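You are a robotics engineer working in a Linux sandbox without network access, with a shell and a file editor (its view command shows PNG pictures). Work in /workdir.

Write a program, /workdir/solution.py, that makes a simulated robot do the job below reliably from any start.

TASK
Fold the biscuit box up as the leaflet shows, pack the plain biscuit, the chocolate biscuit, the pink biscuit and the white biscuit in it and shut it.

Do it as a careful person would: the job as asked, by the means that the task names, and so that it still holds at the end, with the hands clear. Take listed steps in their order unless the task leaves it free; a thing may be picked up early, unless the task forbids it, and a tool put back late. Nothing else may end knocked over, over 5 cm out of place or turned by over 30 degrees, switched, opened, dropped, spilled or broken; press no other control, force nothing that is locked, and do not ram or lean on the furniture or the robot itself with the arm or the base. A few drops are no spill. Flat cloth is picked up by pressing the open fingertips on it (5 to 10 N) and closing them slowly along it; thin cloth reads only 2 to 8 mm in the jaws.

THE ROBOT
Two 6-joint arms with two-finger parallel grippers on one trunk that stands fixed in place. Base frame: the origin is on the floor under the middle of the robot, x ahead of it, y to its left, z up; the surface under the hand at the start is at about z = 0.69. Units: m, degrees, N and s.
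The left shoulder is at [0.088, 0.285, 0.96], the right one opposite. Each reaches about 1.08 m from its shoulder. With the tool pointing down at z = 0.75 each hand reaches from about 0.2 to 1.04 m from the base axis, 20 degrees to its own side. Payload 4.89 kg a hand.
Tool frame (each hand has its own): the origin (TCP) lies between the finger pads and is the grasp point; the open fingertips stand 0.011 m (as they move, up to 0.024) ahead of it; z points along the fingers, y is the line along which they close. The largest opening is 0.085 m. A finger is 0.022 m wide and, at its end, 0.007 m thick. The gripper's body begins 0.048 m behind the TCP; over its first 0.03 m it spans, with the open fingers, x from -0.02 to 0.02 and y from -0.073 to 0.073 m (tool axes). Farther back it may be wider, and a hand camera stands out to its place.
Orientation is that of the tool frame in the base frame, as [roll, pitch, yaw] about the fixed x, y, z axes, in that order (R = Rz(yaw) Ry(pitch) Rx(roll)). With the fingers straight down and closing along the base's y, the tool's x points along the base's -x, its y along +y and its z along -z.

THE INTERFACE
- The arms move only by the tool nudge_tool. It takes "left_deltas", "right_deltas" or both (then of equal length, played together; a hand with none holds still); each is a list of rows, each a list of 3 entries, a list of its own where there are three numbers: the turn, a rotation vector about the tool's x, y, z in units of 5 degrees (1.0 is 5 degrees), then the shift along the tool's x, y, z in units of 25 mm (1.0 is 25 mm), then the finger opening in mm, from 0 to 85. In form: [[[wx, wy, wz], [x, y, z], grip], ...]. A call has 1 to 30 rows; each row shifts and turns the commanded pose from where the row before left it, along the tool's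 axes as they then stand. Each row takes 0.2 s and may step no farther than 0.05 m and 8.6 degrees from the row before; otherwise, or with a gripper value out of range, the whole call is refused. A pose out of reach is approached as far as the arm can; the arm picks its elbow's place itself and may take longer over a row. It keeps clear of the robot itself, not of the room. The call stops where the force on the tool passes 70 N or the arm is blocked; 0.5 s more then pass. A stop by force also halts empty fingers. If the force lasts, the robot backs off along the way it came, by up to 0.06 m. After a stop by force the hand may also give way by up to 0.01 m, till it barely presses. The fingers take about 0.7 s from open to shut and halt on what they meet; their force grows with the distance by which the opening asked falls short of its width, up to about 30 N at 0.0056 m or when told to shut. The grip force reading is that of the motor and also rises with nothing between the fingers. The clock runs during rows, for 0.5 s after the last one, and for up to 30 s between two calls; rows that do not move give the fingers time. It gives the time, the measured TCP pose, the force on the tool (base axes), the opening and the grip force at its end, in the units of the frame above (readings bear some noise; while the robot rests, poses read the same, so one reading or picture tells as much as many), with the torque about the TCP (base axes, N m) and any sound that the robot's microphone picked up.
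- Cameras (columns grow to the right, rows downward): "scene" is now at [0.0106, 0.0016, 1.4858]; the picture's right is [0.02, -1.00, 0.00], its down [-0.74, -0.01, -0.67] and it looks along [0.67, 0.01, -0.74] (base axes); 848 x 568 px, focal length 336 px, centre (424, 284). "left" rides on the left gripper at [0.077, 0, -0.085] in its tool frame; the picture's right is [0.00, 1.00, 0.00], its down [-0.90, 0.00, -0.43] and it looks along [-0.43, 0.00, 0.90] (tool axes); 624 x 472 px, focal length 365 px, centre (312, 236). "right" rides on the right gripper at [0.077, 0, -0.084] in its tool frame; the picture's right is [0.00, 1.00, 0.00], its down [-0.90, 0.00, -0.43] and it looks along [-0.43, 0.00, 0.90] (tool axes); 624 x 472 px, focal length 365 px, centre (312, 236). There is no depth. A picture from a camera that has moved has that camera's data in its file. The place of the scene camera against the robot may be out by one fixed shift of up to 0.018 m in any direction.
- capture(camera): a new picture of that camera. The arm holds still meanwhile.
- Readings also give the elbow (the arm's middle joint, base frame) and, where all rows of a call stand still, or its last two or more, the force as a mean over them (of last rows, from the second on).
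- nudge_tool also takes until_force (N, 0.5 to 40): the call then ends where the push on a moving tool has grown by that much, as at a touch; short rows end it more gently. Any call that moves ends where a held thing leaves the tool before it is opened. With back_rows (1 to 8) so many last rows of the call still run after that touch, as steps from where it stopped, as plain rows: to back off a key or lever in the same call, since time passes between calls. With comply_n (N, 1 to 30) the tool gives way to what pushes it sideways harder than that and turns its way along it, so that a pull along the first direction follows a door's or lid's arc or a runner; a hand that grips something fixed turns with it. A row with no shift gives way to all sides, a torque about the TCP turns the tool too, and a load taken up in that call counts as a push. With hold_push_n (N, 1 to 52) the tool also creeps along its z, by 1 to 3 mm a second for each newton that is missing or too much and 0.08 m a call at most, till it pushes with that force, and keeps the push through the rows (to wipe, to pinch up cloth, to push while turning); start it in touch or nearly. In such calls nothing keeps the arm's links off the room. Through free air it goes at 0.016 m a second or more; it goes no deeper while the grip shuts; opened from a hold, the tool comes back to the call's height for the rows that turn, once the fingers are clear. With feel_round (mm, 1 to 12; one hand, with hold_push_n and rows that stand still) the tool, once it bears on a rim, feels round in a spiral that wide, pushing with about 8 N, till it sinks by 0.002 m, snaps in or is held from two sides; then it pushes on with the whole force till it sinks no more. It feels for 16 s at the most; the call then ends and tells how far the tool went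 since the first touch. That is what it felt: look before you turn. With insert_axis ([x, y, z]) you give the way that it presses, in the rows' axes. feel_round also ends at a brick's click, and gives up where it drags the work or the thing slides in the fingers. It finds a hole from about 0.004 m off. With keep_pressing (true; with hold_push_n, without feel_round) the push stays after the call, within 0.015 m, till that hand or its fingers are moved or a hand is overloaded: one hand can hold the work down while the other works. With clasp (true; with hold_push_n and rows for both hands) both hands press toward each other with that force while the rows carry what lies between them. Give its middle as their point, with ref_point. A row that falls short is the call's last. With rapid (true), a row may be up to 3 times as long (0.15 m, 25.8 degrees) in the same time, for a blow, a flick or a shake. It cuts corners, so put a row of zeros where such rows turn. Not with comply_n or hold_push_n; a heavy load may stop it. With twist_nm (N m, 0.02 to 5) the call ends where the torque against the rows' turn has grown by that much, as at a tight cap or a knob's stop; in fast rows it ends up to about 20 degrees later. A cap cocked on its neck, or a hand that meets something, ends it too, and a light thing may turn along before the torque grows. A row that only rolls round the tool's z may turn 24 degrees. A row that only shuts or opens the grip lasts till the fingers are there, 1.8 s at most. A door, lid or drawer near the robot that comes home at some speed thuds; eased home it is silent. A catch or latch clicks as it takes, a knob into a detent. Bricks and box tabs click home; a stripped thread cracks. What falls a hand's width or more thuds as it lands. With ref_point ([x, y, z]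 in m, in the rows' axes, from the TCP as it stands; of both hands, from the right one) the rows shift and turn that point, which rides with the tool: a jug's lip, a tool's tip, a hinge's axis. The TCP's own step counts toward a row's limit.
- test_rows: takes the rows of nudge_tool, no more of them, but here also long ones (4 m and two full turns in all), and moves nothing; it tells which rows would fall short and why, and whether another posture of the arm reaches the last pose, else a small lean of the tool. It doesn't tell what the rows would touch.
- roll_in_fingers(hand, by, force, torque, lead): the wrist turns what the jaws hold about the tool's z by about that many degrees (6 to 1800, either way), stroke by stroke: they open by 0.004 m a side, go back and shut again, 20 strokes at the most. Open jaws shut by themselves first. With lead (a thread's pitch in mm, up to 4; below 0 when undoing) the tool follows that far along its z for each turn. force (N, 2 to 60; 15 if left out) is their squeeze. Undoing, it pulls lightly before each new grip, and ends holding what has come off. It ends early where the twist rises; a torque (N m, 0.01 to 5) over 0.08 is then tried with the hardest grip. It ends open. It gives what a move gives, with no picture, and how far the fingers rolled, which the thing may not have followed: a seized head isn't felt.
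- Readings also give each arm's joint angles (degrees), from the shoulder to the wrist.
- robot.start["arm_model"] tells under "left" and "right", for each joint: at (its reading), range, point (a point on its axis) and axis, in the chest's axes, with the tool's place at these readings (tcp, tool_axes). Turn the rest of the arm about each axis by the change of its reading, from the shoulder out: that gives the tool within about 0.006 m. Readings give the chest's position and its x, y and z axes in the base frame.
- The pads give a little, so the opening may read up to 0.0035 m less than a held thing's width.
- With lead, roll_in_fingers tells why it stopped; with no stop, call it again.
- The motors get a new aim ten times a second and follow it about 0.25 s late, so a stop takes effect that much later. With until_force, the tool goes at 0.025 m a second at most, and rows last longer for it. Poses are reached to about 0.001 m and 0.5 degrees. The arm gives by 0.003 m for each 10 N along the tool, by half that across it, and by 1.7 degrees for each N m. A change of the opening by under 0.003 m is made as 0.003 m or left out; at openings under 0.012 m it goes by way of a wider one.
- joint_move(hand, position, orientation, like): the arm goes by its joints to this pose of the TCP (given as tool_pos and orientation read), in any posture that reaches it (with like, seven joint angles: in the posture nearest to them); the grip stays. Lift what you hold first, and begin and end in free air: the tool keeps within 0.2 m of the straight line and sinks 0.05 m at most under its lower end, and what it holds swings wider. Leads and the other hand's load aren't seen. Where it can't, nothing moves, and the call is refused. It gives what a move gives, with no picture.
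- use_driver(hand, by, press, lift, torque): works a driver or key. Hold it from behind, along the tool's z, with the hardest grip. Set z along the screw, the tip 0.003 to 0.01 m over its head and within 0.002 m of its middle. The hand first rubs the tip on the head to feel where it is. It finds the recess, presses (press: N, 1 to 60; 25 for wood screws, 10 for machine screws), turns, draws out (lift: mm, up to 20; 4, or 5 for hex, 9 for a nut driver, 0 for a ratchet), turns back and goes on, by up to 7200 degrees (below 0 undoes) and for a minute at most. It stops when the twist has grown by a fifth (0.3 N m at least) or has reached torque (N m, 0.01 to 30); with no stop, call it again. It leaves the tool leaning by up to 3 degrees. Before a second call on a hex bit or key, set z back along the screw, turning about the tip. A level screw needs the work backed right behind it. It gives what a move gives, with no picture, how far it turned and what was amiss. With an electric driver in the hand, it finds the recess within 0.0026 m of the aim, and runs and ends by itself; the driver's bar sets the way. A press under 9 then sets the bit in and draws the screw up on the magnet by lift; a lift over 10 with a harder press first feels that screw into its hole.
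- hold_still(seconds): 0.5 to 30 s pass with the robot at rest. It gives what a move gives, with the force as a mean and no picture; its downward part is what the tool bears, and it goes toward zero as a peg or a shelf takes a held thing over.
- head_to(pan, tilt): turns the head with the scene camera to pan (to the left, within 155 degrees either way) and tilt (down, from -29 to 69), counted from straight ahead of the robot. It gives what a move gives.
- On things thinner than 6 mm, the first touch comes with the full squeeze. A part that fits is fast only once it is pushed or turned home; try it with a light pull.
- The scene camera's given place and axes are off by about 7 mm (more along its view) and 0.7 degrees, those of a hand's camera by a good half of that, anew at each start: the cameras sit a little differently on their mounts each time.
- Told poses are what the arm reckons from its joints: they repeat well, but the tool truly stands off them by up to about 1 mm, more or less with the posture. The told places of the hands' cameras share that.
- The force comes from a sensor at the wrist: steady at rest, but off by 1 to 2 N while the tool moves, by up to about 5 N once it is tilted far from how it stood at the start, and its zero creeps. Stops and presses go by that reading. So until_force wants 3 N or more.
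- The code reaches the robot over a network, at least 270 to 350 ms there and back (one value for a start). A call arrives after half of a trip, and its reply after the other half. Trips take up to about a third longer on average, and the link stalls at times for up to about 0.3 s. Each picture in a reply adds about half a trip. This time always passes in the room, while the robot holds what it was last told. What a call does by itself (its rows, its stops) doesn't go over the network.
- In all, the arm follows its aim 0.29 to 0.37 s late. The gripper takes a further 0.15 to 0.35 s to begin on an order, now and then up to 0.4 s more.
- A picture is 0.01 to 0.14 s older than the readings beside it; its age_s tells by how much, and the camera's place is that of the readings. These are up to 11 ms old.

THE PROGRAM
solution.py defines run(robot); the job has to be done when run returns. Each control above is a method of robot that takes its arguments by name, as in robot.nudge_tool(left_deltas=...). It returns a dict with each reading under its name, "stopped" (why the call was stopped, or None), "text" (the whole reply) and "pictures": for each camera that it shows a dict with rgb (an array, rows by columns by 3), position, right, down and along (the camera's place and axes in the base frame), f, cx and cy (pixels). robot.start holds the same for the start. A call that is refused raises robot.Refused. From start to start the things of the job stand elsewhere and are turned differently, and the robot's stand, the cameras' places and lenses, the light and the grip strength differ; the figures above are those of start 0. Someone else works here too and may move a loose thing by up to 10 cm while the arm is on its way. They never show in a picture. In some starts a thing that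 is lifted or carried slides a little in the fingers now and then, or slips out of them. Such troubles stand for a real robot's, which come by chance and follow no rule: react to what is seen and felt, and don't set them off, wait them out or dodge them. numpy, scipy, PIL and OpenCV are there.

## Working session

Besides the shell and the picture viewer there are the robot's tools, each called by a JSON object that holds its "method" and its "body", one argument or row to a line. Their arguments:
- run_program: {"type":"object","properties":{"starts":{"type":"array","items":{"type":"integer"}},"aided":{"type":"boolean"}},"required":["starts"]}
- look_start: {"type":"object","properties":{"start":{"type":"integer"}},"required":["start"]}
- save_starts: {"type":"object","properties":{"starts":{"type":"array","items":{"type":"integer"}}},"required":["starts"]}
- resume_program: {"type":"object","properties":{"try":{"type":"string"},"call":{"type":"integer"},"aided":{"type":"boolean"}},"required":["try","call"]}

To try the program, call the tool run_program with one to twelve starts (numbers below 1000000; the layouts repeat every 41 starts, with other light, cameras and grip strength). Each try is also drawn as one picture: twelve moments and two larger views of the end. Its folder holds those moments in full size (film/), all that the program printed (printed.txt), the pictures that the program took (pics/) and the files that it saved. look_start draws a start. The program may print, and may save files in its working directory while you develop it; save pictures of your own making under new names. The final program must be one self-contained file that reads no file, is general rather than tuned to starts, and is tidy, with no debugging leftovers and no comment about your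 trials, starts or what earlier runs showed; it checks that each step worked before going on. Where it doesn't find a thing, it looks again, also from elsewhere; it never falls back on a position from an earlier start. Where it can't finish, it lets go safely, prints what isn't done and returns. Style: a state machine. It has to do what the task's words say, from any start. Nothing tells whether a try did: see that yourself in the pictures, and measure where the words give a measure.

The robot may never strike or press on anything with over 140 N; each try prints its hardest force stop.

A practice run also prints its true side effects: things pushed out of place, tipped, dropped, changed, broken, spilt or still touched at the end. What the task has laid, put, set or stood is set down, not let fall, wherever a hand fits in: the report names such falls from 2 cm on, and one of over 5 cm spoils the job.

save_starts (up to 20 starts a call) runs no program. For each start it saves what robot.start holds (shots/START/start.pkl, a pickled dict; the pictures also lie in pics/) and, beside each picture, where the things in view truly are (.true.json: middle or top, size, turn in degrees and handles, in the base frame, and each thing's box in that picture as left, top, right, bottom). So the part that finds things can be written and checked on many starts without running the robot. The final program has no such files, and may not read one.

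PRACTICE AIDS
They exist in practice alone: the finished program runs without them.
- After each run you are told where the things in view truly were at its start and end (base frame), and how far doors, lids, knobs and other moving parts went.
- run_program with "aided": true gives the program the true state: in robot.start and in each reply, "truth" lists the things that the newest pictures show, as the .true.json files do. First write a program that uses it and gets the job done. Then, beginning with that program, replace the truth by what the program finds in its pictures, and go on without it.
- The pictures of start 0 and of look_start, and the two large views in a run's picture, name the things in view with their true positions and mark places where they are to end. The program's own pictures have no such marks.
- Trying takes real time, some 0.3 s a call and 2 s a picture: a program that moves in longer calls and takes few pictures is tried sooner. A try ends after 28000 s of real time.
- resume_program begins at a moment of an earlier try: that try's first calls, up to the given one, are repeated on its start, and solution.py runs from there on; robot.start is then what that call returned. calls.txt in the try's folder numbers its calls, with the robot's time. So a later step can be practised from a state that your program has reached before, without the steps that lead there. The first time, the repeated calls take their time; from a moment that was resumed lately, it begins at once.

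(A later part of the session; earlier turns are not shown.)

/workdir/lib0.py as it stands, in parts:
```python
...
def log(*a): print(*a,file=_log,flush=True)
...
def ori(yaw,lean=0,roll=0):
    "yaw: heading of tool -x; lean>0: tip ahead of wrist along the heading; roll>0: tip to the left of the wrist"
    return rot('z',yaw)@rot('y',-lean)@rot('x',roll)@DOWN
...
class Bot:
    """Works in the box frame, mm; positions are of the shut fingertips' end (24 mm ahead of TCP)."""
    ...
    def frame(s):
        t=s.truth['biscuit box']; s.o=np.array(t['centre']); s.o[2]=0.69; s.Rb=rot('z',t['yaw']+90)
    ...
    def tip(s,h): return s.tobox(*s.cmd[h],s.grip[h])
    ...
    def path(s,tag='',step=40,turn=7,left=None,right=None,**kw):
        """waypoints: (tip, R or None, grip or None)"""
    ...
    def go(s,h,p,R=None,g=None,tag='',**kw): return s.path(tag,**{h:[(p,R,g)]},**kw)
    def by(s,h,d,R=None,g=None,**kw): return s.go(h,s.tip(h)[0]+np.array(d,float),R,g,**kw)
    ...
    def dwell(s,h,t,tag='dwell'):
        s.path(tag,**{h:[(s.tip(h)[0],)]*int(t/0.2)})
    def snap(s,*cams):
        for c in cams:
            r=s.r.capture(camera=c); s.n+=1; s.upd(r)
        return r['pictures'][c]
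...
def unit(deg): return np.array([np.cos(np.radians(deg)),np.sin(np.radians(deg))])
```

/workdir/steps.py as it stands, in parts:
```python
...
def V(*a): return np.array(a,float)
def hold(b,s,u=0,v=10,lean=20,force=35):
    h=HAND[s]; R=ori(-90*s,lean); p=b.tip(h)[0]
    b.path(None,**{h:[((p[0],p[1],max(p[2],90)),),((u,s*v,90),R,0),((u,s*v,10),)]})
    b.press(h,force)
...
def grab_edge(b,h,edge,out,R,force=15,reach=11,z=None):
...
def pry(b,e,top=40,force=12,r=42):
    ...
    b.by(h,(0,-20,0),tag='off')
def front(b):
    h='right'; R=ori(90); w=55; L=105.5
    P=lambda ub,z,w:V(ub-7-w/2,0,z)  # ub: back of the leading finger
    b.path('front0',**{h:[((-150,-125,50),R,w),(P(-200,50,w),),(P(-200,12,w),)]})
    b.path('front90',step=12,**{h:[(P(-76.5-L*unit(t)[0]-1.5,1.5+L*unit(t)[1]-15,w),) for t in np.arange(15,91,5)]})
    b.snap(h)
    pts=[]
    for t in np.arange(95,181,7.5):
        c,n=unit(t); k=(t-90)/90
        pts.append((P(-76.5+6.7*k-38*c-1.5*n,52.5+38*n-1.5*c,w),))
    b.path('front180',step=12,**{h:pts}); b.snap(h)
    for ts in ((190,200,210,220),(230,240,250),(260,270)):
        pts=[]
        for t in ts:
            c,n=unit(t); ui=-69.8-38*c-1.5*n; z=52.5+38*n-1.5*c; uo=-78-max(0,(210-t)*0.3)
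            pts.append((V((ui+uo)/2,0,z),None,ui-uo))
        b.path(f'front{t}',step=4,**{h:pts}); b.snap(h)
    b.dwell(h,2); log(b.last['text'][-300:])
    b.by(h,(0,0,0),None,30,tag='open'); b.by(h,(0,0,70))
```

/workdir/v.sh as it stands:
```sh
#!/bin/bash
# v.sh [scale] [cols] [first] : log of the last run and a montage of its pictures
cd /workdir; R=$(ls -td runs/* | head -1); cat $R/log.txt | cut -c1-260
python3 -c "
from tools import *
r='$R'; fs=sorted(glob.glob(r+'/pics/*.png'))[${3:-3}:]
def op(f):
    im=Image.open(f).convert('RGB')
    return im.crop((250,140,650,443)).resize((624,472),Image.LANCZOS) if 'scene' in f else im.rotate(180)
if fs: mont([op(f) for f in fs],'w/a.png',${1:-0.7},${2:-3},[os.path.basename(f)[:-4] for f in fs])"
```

{"method": "resume_program", "body": {
  "try": "013_start3",
  "call": 68,
  "aided": true
}}

```text
start 3: the program ran to its end; ended at 277 s after 30 calls; force stops 0; side effects: box is still touched; picture: runs/014_start3/film.png
truly, at the start (base frame, m): biscuit box middle [0.664, -0.13, 0.691], turned -90.0 degrees; plain biscuit middle [0.713, 0.172, 0.708], turned 33.0 degrees; biscuit box inside top [0.666, -0.13, 0.693], turned -90.0 degrees; chocolate biscuit middle [0.664, 0.242, 0.708], turned 83.0 degrees; pink biscuit middle [0.635, 0.121, 0.708], turned 133.0 degrees; white biscuit middle [0.586, 0.191, 0.708], turned -177.0 degrees; biscuit tray middle [0.65, 0.182, 0.694], turned 123.0 degrees; box leaflet middle [0.93, 0.237, 0.823], turned -93.0 degrees; biscuit box right side middle [0.664, -0.242, 0.691], turned to -0.0 degrees (shut 90.0, open 0.0); biscuit box right front ear middle [0.562, -0.242, 0.691], turned to -0.0 degrees (shut 90.0, open 0.0); biscuit box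 front wall middle [0.562, -0.13, 0.691], turned to -0.0 degrees (shut 90.0, open 0.0); biscuit box wall top middle [0.533, -0.13, 0.691], turned to -0.0 degrees (shut 90.0, open 0.0); biscuit box inner wall middle [0.505, -0.13, 0.691], turned to -0.0 degrees (shut 90.0, open 0.0); biscuit box right back ear middle [0.766, -0.242, 0.691], turned to 0.0 degrees (shut 90.0, open 0.0); biscuit box back wall middle [0.767, -0.13, 0.691], turned to -0.0 degrees (shut 90.0, open 0.0); biscuit box left side middle [0.664, -0.018, 0.691], turned to -0.0 degrees (shut 90.0, open 0.0)
truly, at the end (base frame, m): biscuit box middle [0.671, -0.133, 0.691], turned -91.0 degrees; plain biscuit middle [0.713, 0.172, 0.708], turned 33.0 degrees; biscuit box inside top [0.673, -0.133, 0.693], turned -91.0 degrees; chocolate biscuit middle [0.664, 0.242, 0.708], turned 83.0 degrees; pink biscuit middle [0.635, 0.121, 0.708], turned 133.0 degrees; white biscuit middle [0.586, 0.191, 0.708], turned -177.0 degrees; biscuit box left back ear middle [0.745, -0.071, 0.721], turned to 89.7 degrees (shut 90.0, open 0.0); biscuit box back wall middle [0.774, -0.133, 0.691], turned to 0.0 degrees (shut 90.0, open 0.0); biscuit box left side middle [0.672, -0.042, 0.717], turned to 81.9 degrees (shut 90.0, open 0.0); biscuit box right back ear middle [0.745, -0.195, 0.721], turned to 88.3 degrees (shut 90.0, open 0.0); biscuit box right side middle [0.671, -0.222, 0.717], turned to 82.2 degrees (shut 90.0, open 0.0); biscuit box left front ear middle [0.598, -0.071, 0.721], turned to 88.1 degrees (shut 90.0, open 0.0); biscuit box right front ear middle [0.597, -0.193, 0.721], turned to 87.9 degrees (shut 90.0, open 0.0); biscuit box front wall middle [0.569, -0.132, 0.693], turned to 2.3 degrees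 (shut 90.0, open 0.0); biscuit box wall top middle [0.54, -0.131, 0.694], turned to 0.0 degrees (shut 90.0, open 0.0); biscuit box lid middle [0.871, -0.134, 0.691], turned to -0.0 degrees (shut 90.0, open 0.0)
truly, parts that move: biscuit box right side turns from 90 (shut) to 0 (open) degrees: -0 at the start, -0 to 137.6 on the way, 82.2 at the end; biscuit box right front ear turns from 90 (shut) to 0 (open) degrees: -0 at the start, -6.3 to 147.3 on the way, 87.9 at the end; biscuit box front wall turns from 90 (shut) to 0 (open) degrees: -0 at the start, -0 to 2.3 on the way, 2.3 at the end; biscuit box wall top turns from 90 (shut) to 0 (open) degrees: -0 at the start, -0 to -0 on the way, 0 at the end; biscuit box inner wall turns from 90 (shut) to 0 (open) degrees: -0 at the start, -0 to -0 on the way, -0 at the end; biscuit box right back ear turns from 90 (shut) to 0 (open) degrees: 0 at the start, -6.3 to 147.9 on the way, 88.3 at the end; biscuit box back wall turns from 90 (shut) to 0 (open) degrees: -0 at the start, -0 to -0 on the way, 0 at the end; biscuit box left side turns from 90 (shut) to 0 (open) degrees: -0 at the start, -0 to 137.3 on the way, 81.9 at the end
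```

```bash
cd /workdir; ./v.sh 0.7 3 0
```

```text
#2 press L(-26.4,11.1,6.0) F(-6.5,4.3,34.8) w0 R(-1.3,-168.4,99.5) F(0.2,0.5,0.0) w40 LF=88 LS=82 RF=88 LB=90 RS=82 RB=88 box(0,0,1,y0,t0) 
#7 edge R(-118.9,-98.6,0.2) F(-1.6,-8.9,2.3) w0 RF=88 LF=88 LS=82 LB=90 RS=82 RB=88 box(1,0,1,y0,t0) 
#8 edge R(-118.9,-98.5,0.2) F(-2.4,-12.4,2.5) w0 RF=88 LF=88 LS=82 LB=90 RS=82 RB=88 box(1,0,1,y0,t0) 
#9 pry R(-108.9,-94.1,26.5) F(0.5,0.9,-0.2) w0 RF=88 LF=88 LS=82 FW=2 LB=90 RS=82 RB=88 box(1,0,1,y0,t0) 
#10 dwell R(-108.7,-94.0,26.7) F(0.4,0.8,-0.1) w0 RF=88 LF=88 LS=82 FW=2 LB=90 RS=82 RB=88 box(1,0,1,y0,t0) 
#11 off R(-108.7,-113.8,26.8) F(0.5,0.6,-0.1) w0 LF=88 RF=88 LS=82 FW=2 LB=90 RS=82 RB=88 box(1,0,1,y0,t0) 
#13 press L(34.4,9.9,6.0) F(-4.6,2.3,19.2) w0 R(-108.8,-113.7,26.3) F(-0.2,0.5,0.0) w0 LB=90 RF=88 LS=82 RB=88 RS=82 LF=88 FW=2 box(1,0,1,y0,t0) 
#15 front0 R(-234.6,0.1,11.6) F(0.7,0.3,0.5) w55 LB=90 LS=82 RB=88 RS=82 LF=88 RF=88 FW=2 box(1,0,1,y0,t0) 
#16 front90 R(-112.0,-0.3,91.1) F(-0.2,0.8,0.5) w55 LB=90 LS=82 RB=88 RF=88 LF=88 FW=2 RS=82 box(1,0,1,y0,t0) 
#18 front180 R(-65.7,0.0,54.6) F(0.5,0.3,0.2) w55 LB=90 RF=88 LF=88 LS=82 FW=2 RB=88 RS=82 box(1,0,1,y0,t0) 
#20 front220 R(-58.5,-0.2,28.2) F(0.6,0.4,0.3) w39 LB=90 FW=2 RF=88 LF=88 LS=82 RB=88 RS=82 box(1,0,1,y0,t0) 
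#22 front250 R(-66.2,-0.1,16.6) F(0.5,0.4,0.1) w23 FW=2 LB=90 RF=88 LF=88 LS=82 RB=88 RS=82 box(1,0,1,y-1,t0) 
#24 front270 R(-72.9,-0.0,13.4) F(0.7,0.6,-0.1) w9 FW=2 LB=90 RF=88 LF=88 LS=82 RB=88 RS=82 box(1,0,1,y-1,t0) 
#26 dwell R(-72.9,-0.0,13.4) F(0.7,0.7,-0.3) w9 FW=2 LB=90 RF=88 LF=88 LS=82 RB=88 RS=82 box(1,0,1,y-1,t0) 
s: [15.6, 39.2, 0.0, 105.2, 144.1, 90.2, -74.2]
right_elbow: [0.3169, -0.3409, 1.2892]
right joints allow a turn about the tool's z of: [250.0, -100.0]
chest position: [-0.0006, 0.0001, 0.9601]
chest axes: [[1.0, 0.0, 0.0004], [0.0, 1.0, -0.0001], [-0.0004, 0.0001, 1.0]]
head pan, tilt: [-0.2, 50.4]
#27 open R(-73.1,-0.2,13.6) F(0.9,0.6,-0.3) w30 FW=2 LB=90 RF=88 LF=88 LS=82 RB=88 RS=82 box(1,-1,1,y-1,t0) 
#28  R(-73.1,-0.0,83.1) F(0.5,0.3,0.1) w30 LB=90 LS=82 RB=88 RF=88 LF=88 FW=2 RS=82 box(1,-1,1,y-1,t0) 
#29  R(-0.5,-170.0,99.8) F(0.6,0.2,-0.6) w30 LB=90 LS=82 RB=88 RS=82 LF=88 RF=88 FW=2 box(1,-1,1,y-1,t0) 
```

View /workdir/w/a.png

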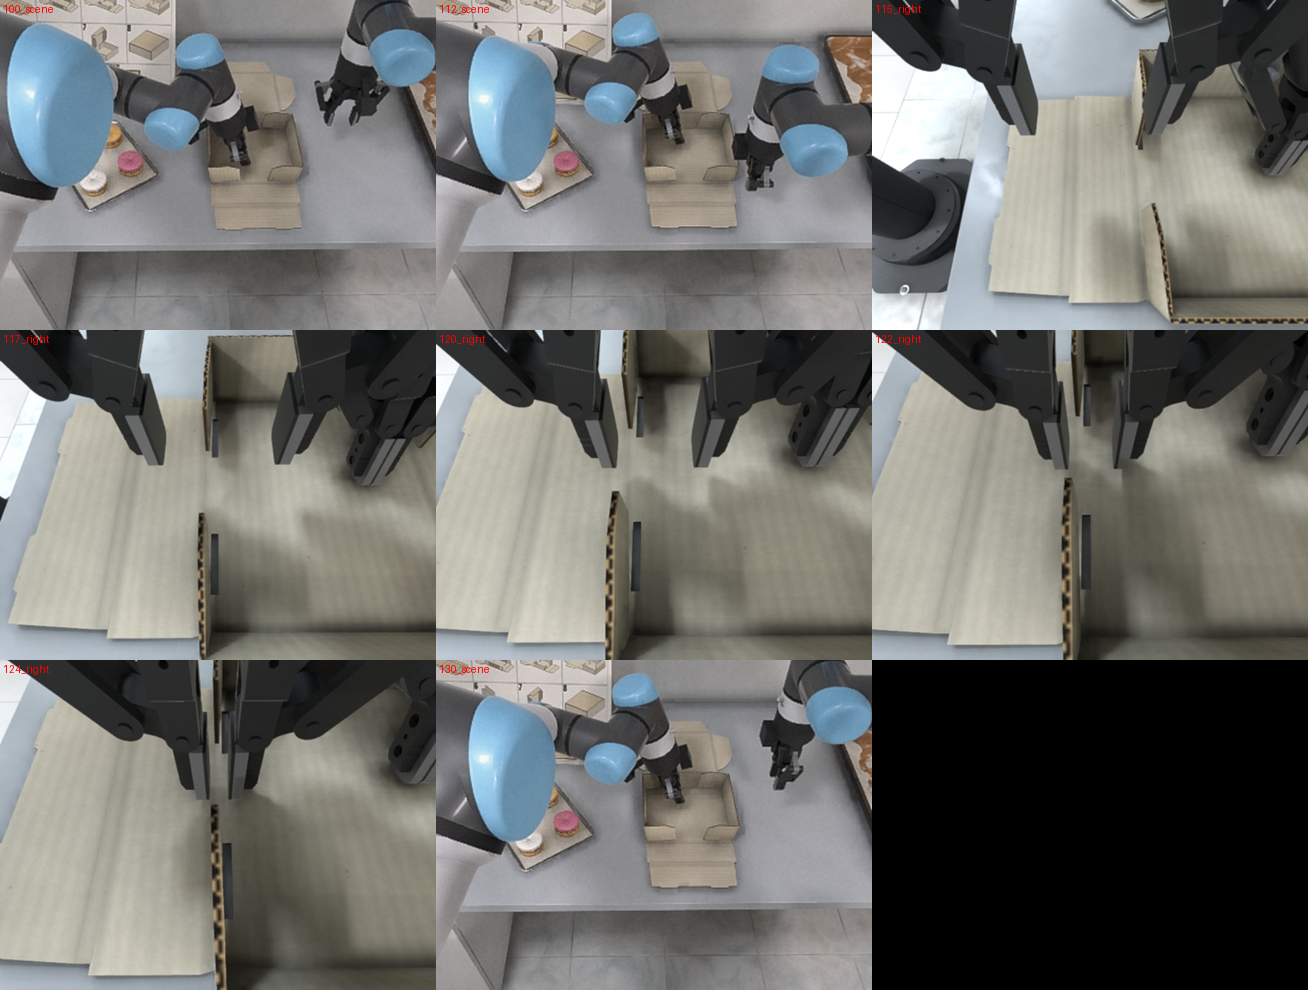

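```bash
cd /workdir; python3 - <<'EOF'
s=open('steps.py').read()
i=s.index('def pry'); j=s.index('def front')
s=s[:i]+'''def pry(b,e,top=40,force=12,r=42,v=-87.5,parts=4):
    "raise front (e=-1) or back wall (e=1) by friction on its right edge"
    h='right'; R=ori(90); u=e*(76.5+r)
    b.go(h,(u,v-35,70),R,0,tag=None)
    grab_edge(b,h,(u,v),-90,R,force=force)
    p=b.tip(h)[0]
    for ts in np.array_split(np.arange(5,top+1,5),parts):
        b.path('pry',step=9,**{h:[(p+V(-e*r*(1-unit(t)[0]),0,r*unit(t)[1]),) for t in ts]})
    b.dwell(h,2)
    b.by(h,(0,-25,0),tag='off')
'''+s[j:]
s=s.replace("; log(b.last['text'][-300:])","")
open('steps.py','w').write(s)
EOF
cat > solution.py <<'EOF'
import sys; sys.path.insert(0,'/workdir')
from steps import *
def run(robot):
    b=Bot(robot); b.frame()
    hold(b,1,u=-40); b.snap('scene'); b.frame()
    pry(b,-1,top=40,force=12,r=90,v=-81.5)
    hold(b,1,u=50,v=40,force=20); b.snap('scene'); b.frame()
    front(b)
    b.go('right',(0,-170,100)); b.snap('scene')
    hold(b,1,u=45); b.snap('scene'); b.frame()
    pry(b,1,top=40,force=20,r=44,v=-87)
    b.snap('scene')
EOF
```

```text
(no output)
```

{"method": "resume_program", "body": {
  "try": "013_start3",
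  "call": 68,
  "aided": true
}}

```text
start 3: the program ran to its end; ended at 311 s after 51 calls; force stops 0; side effects: box is still touched; picture: runs/015_start3/film.png
truly, at the start (base frame, m): biscuit box middle [0.664, -0.13, 0.691], turned -90.0 degrees; plain biscuit middle [0.713, 0.172, 0.708], turned 33.0 degrees; biscuit box inside top [0.666, -0.13, 0.693], turned -90.0 degrees; chocolate biscuit middle [0.664, 0.242, 0.708], turned 83.0 degrees; pink biscuit middle [0.635, 0.121, 0.708], turned 133.0 degrees; white biscuit middle [0.586, 0.191, 0.708], turned -177.0 degrees; biscuit tray middle [0.65, 0.182, 0.694], turned 123.0 degrees; box leaflet middle [0.93, 0.237, 0.823], turned -93.0 degrees; biscuit box right side middle [0.664, -0.242, 0.691], turned to -0.0 degrees (shut 90.0, open 0.0); biscuit box right front ear middle [0.562, -0.242, 0.691], turned to -0.0 degrees (shut 90.0, open 0.0); biscuit box front wall middle [0.562, -0.13, 0.691], turned to -0.0 degrees (shut 90.0, open 0.0); biscuit box wall top middle [0.533, -0.13, 0.691], turned to -0.0 degrees (shut 90.0, open 0.0); biscuit box inner wall middle [0.505, -0.13, 0.691], turned to -0.0 degrees (shut 90.0, open 0.0); biscuit box right back ear middle [0.766, -0.242, 0.691], turned to 0.0 degrees (shut 90.0, open 0.0); biscuit box back wall middle [0.767, -0.13, 0.691], turned to -0.0 degrees (shut 90.0, open 0.0); biscuit box left side middle [0.664, -0.018, 0.691], turned to -0.0 degrees (shut 90.0, open 0.0)
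truly, at the end (base frame, m): biscuit box middle [0.669, -0.123, 0.691], turned -91.0 degrees; plain biscuit middle [0.713, 0.172, 0.708], turned 33.0 degrees; biscuit box inside top [0.671, -0.123, 0.693], turned -91.0 degrees; pink biscuit middle [0.635, 0.121, 0.708], turned 133.0 degrees; white biscuit middle [0.586, 0.191, 0.708], turned -177.0 degrees; biscuit box left back ear middle [0.747, -0.062, 0.721], turned to 82.5 degrees (shut 90.0, open 0.0); biscuit box back wall middle [0.771, -0.125, 0.692], turned to 1.5 degrees (shut 90.0, open 0.0); biscuit box right back ear middle [0.742, -0.186, 0.721], turned to 88.2 degrees (shut 90.0, open 0.0); biscuit box left side middle [0.671, -0.033, 0.717], turned to 81.9 degrees (shut 90.0, open 0.0); biscuit box right lid wing middle [0.869, -0.229, 0.695], turned to -0.0 degrees (shut 90.0, open 0.0); biscuit box right side middle [0.667, -0.213, 0.717], turned to 82.3 degrees (shut 90.0, open 0.0); biscuit box left front ear middle [0.596, -0.06, 0.721], turned to 88.2 degrees (shut 90.0, open 0.0); biscuit box inner wall middle [0.584, -0.121, 0.752], turned to 38.5 degrees (shut 90.0, open 0.0); biscuit box front wall middle [0.577, -0.121, 0.712], turned to 51.9 degrees (shut 90.0, open 0.0); biscuit box right front ear middle [0.594, -0.182, 0.721], turned to 87.9 degrees (shut 90.0, open 0.0); biscuit box lid middle [0.868, -0.127, 0.695], turned to -0.2 degrees (shut 90.0, open 0.0)
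truly, parts that move: biscuit box right side turns from 90 (shut) to 0 (open) degrees: -0 at the start, -0 to 90.4 on the way, 82.3 at the end; biscuit box right front ear turns from 90 (shut) to 0 (open) degrees: -0 at the start, -0 to 97.4 on the way, 87.9 at the end; biscuit box front wall turns from 90 (shut) to 0 (open) degrees: -0 at the start, -0 to 90.5 on the way, 51.9 at the end; biscuit box wall top turns from 90 (shut) to 0 (open) degrees: -0 at the start, -0 to 98.4 on the way, 56.2 at the end; biscuit box inner wall turns from 90 (shut) to 0 (open) degrees: -0 at the start, -0 to 69.2 on the way, 38.5 at the end; biscuit box right back ear turns from 90 (shut) to 0 (open) degrees: 0 at the start, 0 to 88.3 on the way, 88.2 at the end; biscuit box back wall turns from 90 (shut) to 0 (open) degrees: -0 at the start, -0 to 16 on the way, 1.5 at the end; biscuit box left side turns from 90 (shut) to 0 (open) degrees: -0 at the start, -0 to 92 on the way, 81.9 at the end
```

```bash
cd /workdir; ./v.sh 0.7 3 1
```

```text
#2 press L(-41.4,11.2,6.0) F(-5.2,3.9,33.9) w0 R(-1.3,-168.4,99.5) F(0.3,0.4,0.1) w40 LF=86 LS=82 RF=88 RS=82 LB=90 RB=88 box(0,0,1,y0,t0) 
#7 edge R(-166.6,-92.3,0.1) F(1.8,-9.2,2.4) w0 LF=86 LS=82 RF=88 RS=82 LB=90 RB=88 box(0,0,1,y0,t0) 
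#8 edge R(-166.8,-91.4,-0.1) F(0.5,-9.0,2.9) w0 LF=86 LS=82 RF=88 RS=82 LB=90 RB=88 box(0,0,1,y-1,t0) 
#9 edge R(-166.8,-91.0,0.0) F(-1.7,-11.0,3.2) w0 LF=86 LS=82 RF=88 RS=82 LB=90 RB=88 box(1,0,1,y-1,t0) 
#10 pry R(-165.9,-89.9,13.9) F(-1.0,-9.1,-1.4) w0 LF=86 FW=8 LS=82 RF=88 WT=1 RS=82 LB=90 RB=88 box(1,0,1,y-1,t0) 
#11 pry R(-161.6,-89.9,29.2) F(-0.8,-8.7,-2.1) w0 LF=86 FW=17 LS=82 RF=88 WT=4 IW=3 RS=82 LB=90 RB=88 box(1,0,1,y-1,t0) 
#12 pry R(-155.3,-89.8,43.7) F(-1.6,-9.3,-2.0) w0 LF=86 FW=27 LS=82 WT=5 RF=88 IW=3 RS=82 LB=90 RB=88 box(1,0,1,y-1,t0) 
#13 pry R(-146.5,-89.9,56.3) F(-1.0,-8.8,-0.3) w0 LF=86 FW=37 WT=5 LS=82 RF=88 IW=3 RS=82 LB=90 RB=88 box(1,0,1,y-1,t0) 
#14 dwell R(-146.4,-89.7,56.5) F(-1.4,-8.3,-0.6) w0 LF=86 FW=37 WT=5 LS=82 RF=88 IW=3 RS=82 LB=90 RB=88 box(1,0,1,y-1,t0) 
#15 off R(-145.4,-111.5,57.3) F(0.3,0.5,-0.2) w0 LF=86 FW=14 LS=82 RF=88 WT=1 RS=82 IW=1 LB=90 RB=88 box(1,0,1,y-1,t0) 
#17 press L(51.6,37.7,13.7) F(1.1,-7.2,18.9) w0 R(-145.3,-111.8,56.9) F(0.5,0.6,-0.5) w0 LB=88 LS=86 RF=88 RB=88 LF=86 IW=1 WT=1 FW=14 RS=82 box(1,0,2,y-1,t0) 
#19 front0 R(-234.9,-0.4,12.5) F(0.4,0.4,0.2) w55 LB=88 LS=92 IW=1 WT=1 RB=88 LF=86 FW=14 RS=82 RF=88 box(-0,5,2,y0,t0) 
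#20 front90 R(-112.5,-0.1,91.5) F(-1.1,-0.4,0.0) w55 LB=88 IW=7 WT=8 LS=92 FW=86 RF=89 RB=88 LF=90 RS=82 box(2,6,2,y0,t0) 
#22 front180 R(-65.1,-0.1,57.4) F(1.0,0.4,5.4) w57 WT=66 IW=13 LB=88 FW=90 LS=92 RF=97 LF=90 RB=88 RS=84 box(2,6,1,y0,t0) 
#24 front220 R(-58.1,0.1,32.3) F(-0.5,0.1,7.5) w41 WT=98 IW=30 LB=88 FW=90 RF=92 LS=92 LF=90 RB=88 RS=90 box(2,6,1,y0,t0) 
#26 front250 R(-64.6,-0.2,18.8) F(2.7,0.7,0.0) w24 WT=98 IW=58 FW=90 LB=88 RF=90 LF=90 LS=92 RB=88 RS=90 box(2,6,1,y0,t0) stopped in row 6 (right hand): the held thing left the tool; the commanded pose is now the
#28 front270 R(-68.8,0.6,18.5) F(11.8,2.8,5.1) w21 WT=95 IW=65 FW=89 LB=87 RF=90 LF=90 LS=92 RB=88 RS=90 box(-1,6,1,y0,t0) 
#30 dwell R(-69.8,0.6,18.6) F(9.6,2.2,5.8) w21 WT=94 IW=67 FW=89 LB=86 RF=90 LF=90 LS=92 RB=88 RS=90 box(-2,6,1,y0,t0) 
#31 open R(-73.1,-0.1,14.9) F(2.6,0.9,2.9) w31 FW=89 IW=69 WT=92 LB=86 RF=90 LF=90 LS=92 RB=88 RS=89 box(-2,6,1,y0,t0) 
#32  R(-73.4,-0.2,84.6) F(0.3,0.4,-0.5) w30 LB=85 WT=76 IW=39 LS=92 BW=2 FW=86 RF=89 LF=90 RB=88 RS=87 box(-3,8,3,y-1,t1) 
#33  R(-0.4,-169.8,99.7) F(0.6,0.3,-0.3) w30 LB=84 LS=92 BW=1 RB=88 IW=39 LF=90 RS=87 WT=73 FW=86 RF=89 box(-3,8,3,y-1,t1) 
#36 press L(43.1,12.4,6.1) F(-8.5,3.4,35.1) w0 R(-0.7,-169.6,100.0) F(0.6,0.0,0.1) w30 LB=82 RB=88 LS=82 RS=82 LF=88 IW=38 FW=52 RF=88 WT=56 box(-3,8,1,y-1,t0) 
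#41 edge R(120.8,-98.2,0.4) F(-0.5,-7.1,2.3) w0 LB=82 RB=88 LS=82 RS=82 LF=88 IW=38 FW=52 RF=88 box(1,-1,1,y0,t0) 
  OFF right 6.2 ["right joints allow a turn about the tool's z of: [250.0, -90.0]"]
#42 edge R(122.1,-96.6,0.4) F(2.4,-15.8,2.6) w0 LB=82 RB=88 LS=82 RS=82 LF=88 IW=38 FW=52 RF=88 box(1,0,1,y0,t0) 
  OFF right 7.4 ["right joints allow a turn about the tool's z of: [250.0, -90.0]"]
#43 edge R(122.4,-96.3,0.4) F(5.1,-17.1,1.3) w0 LB=82 RB=88 LS=82 RS=82 LF=88 IW=38 FW=52 RF=88 box(1,0,1,y0,t0) 
  OFF right 7.6 ["right joints allow a turn about the tool's z of: [250.0, -90.0]"]
#44 edge R(122.9,-95.3,0.4) F(5.9,-18.4,0.9) w0 LB=82 RB=88 LS=82 RS=82 LF=88 IW=38 FW=52 RF=88 box(2,1,1,y1,t0) 
  OFF right 7.4 ["right joints allow a turn about the tool's z of: [250.0, -90.0]"]
#45 pry R(122.4,-94.8,5.7) F(6.1,-16.4,-2.8) w0 LB=82 RB=88 BW=7 LS=82 RS=82 LF=88 IW=38 FW=52 RF=88 box(2,1,1,y1,t0) 
  OFF right 7.0 ["right joints allow a turn about the tool's z of: [250.0, -90.0]"]
#46 pry R(120.5,-94.2,12.5) F(7.5,-16.8,-4.1) w0 RB=88 LB=82 BW=16 LS=82 RS=82 LF=88 IW=38 FW=52 RF=88 box(2,1,1,y1,t0) 
#47 pry R(114.8,-86.9,22.1) F(0.3,0.2,0.0) w0 RB=88 LB=82 BW=2 LS=82 RS=82 LF=88 IW=38 FW=52 RF=88 box(2,1,1,y1,t0) 
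#48 pry R(110.5,-87.1,27.5) F(0.9,0.7,-0.3) w0 RB=88 LB=82 BW=2 LS=82 RS=82 LF=88 IW=38 FW=52 RF=88 box(2,1,1,y1,t0) 
#49 dwell R(110.6,-87.1,27.7) F(0.6,1.0,-0.2) w0 RB=88 LB=82 BW=2 LS=82 RS=82 LF=88 IW=38 FW=52 RF=88 box(2,0,1,y1,t0) 
#50 off R(110.4,-112.3,28.6) F(0.7,0.9,0.0) w0 LB=82 BW=2 RB=88 LS=82 RS=82 LF=88 IW=38 FW=52 RF=88 box(2,0,1,y1,t0) 
```

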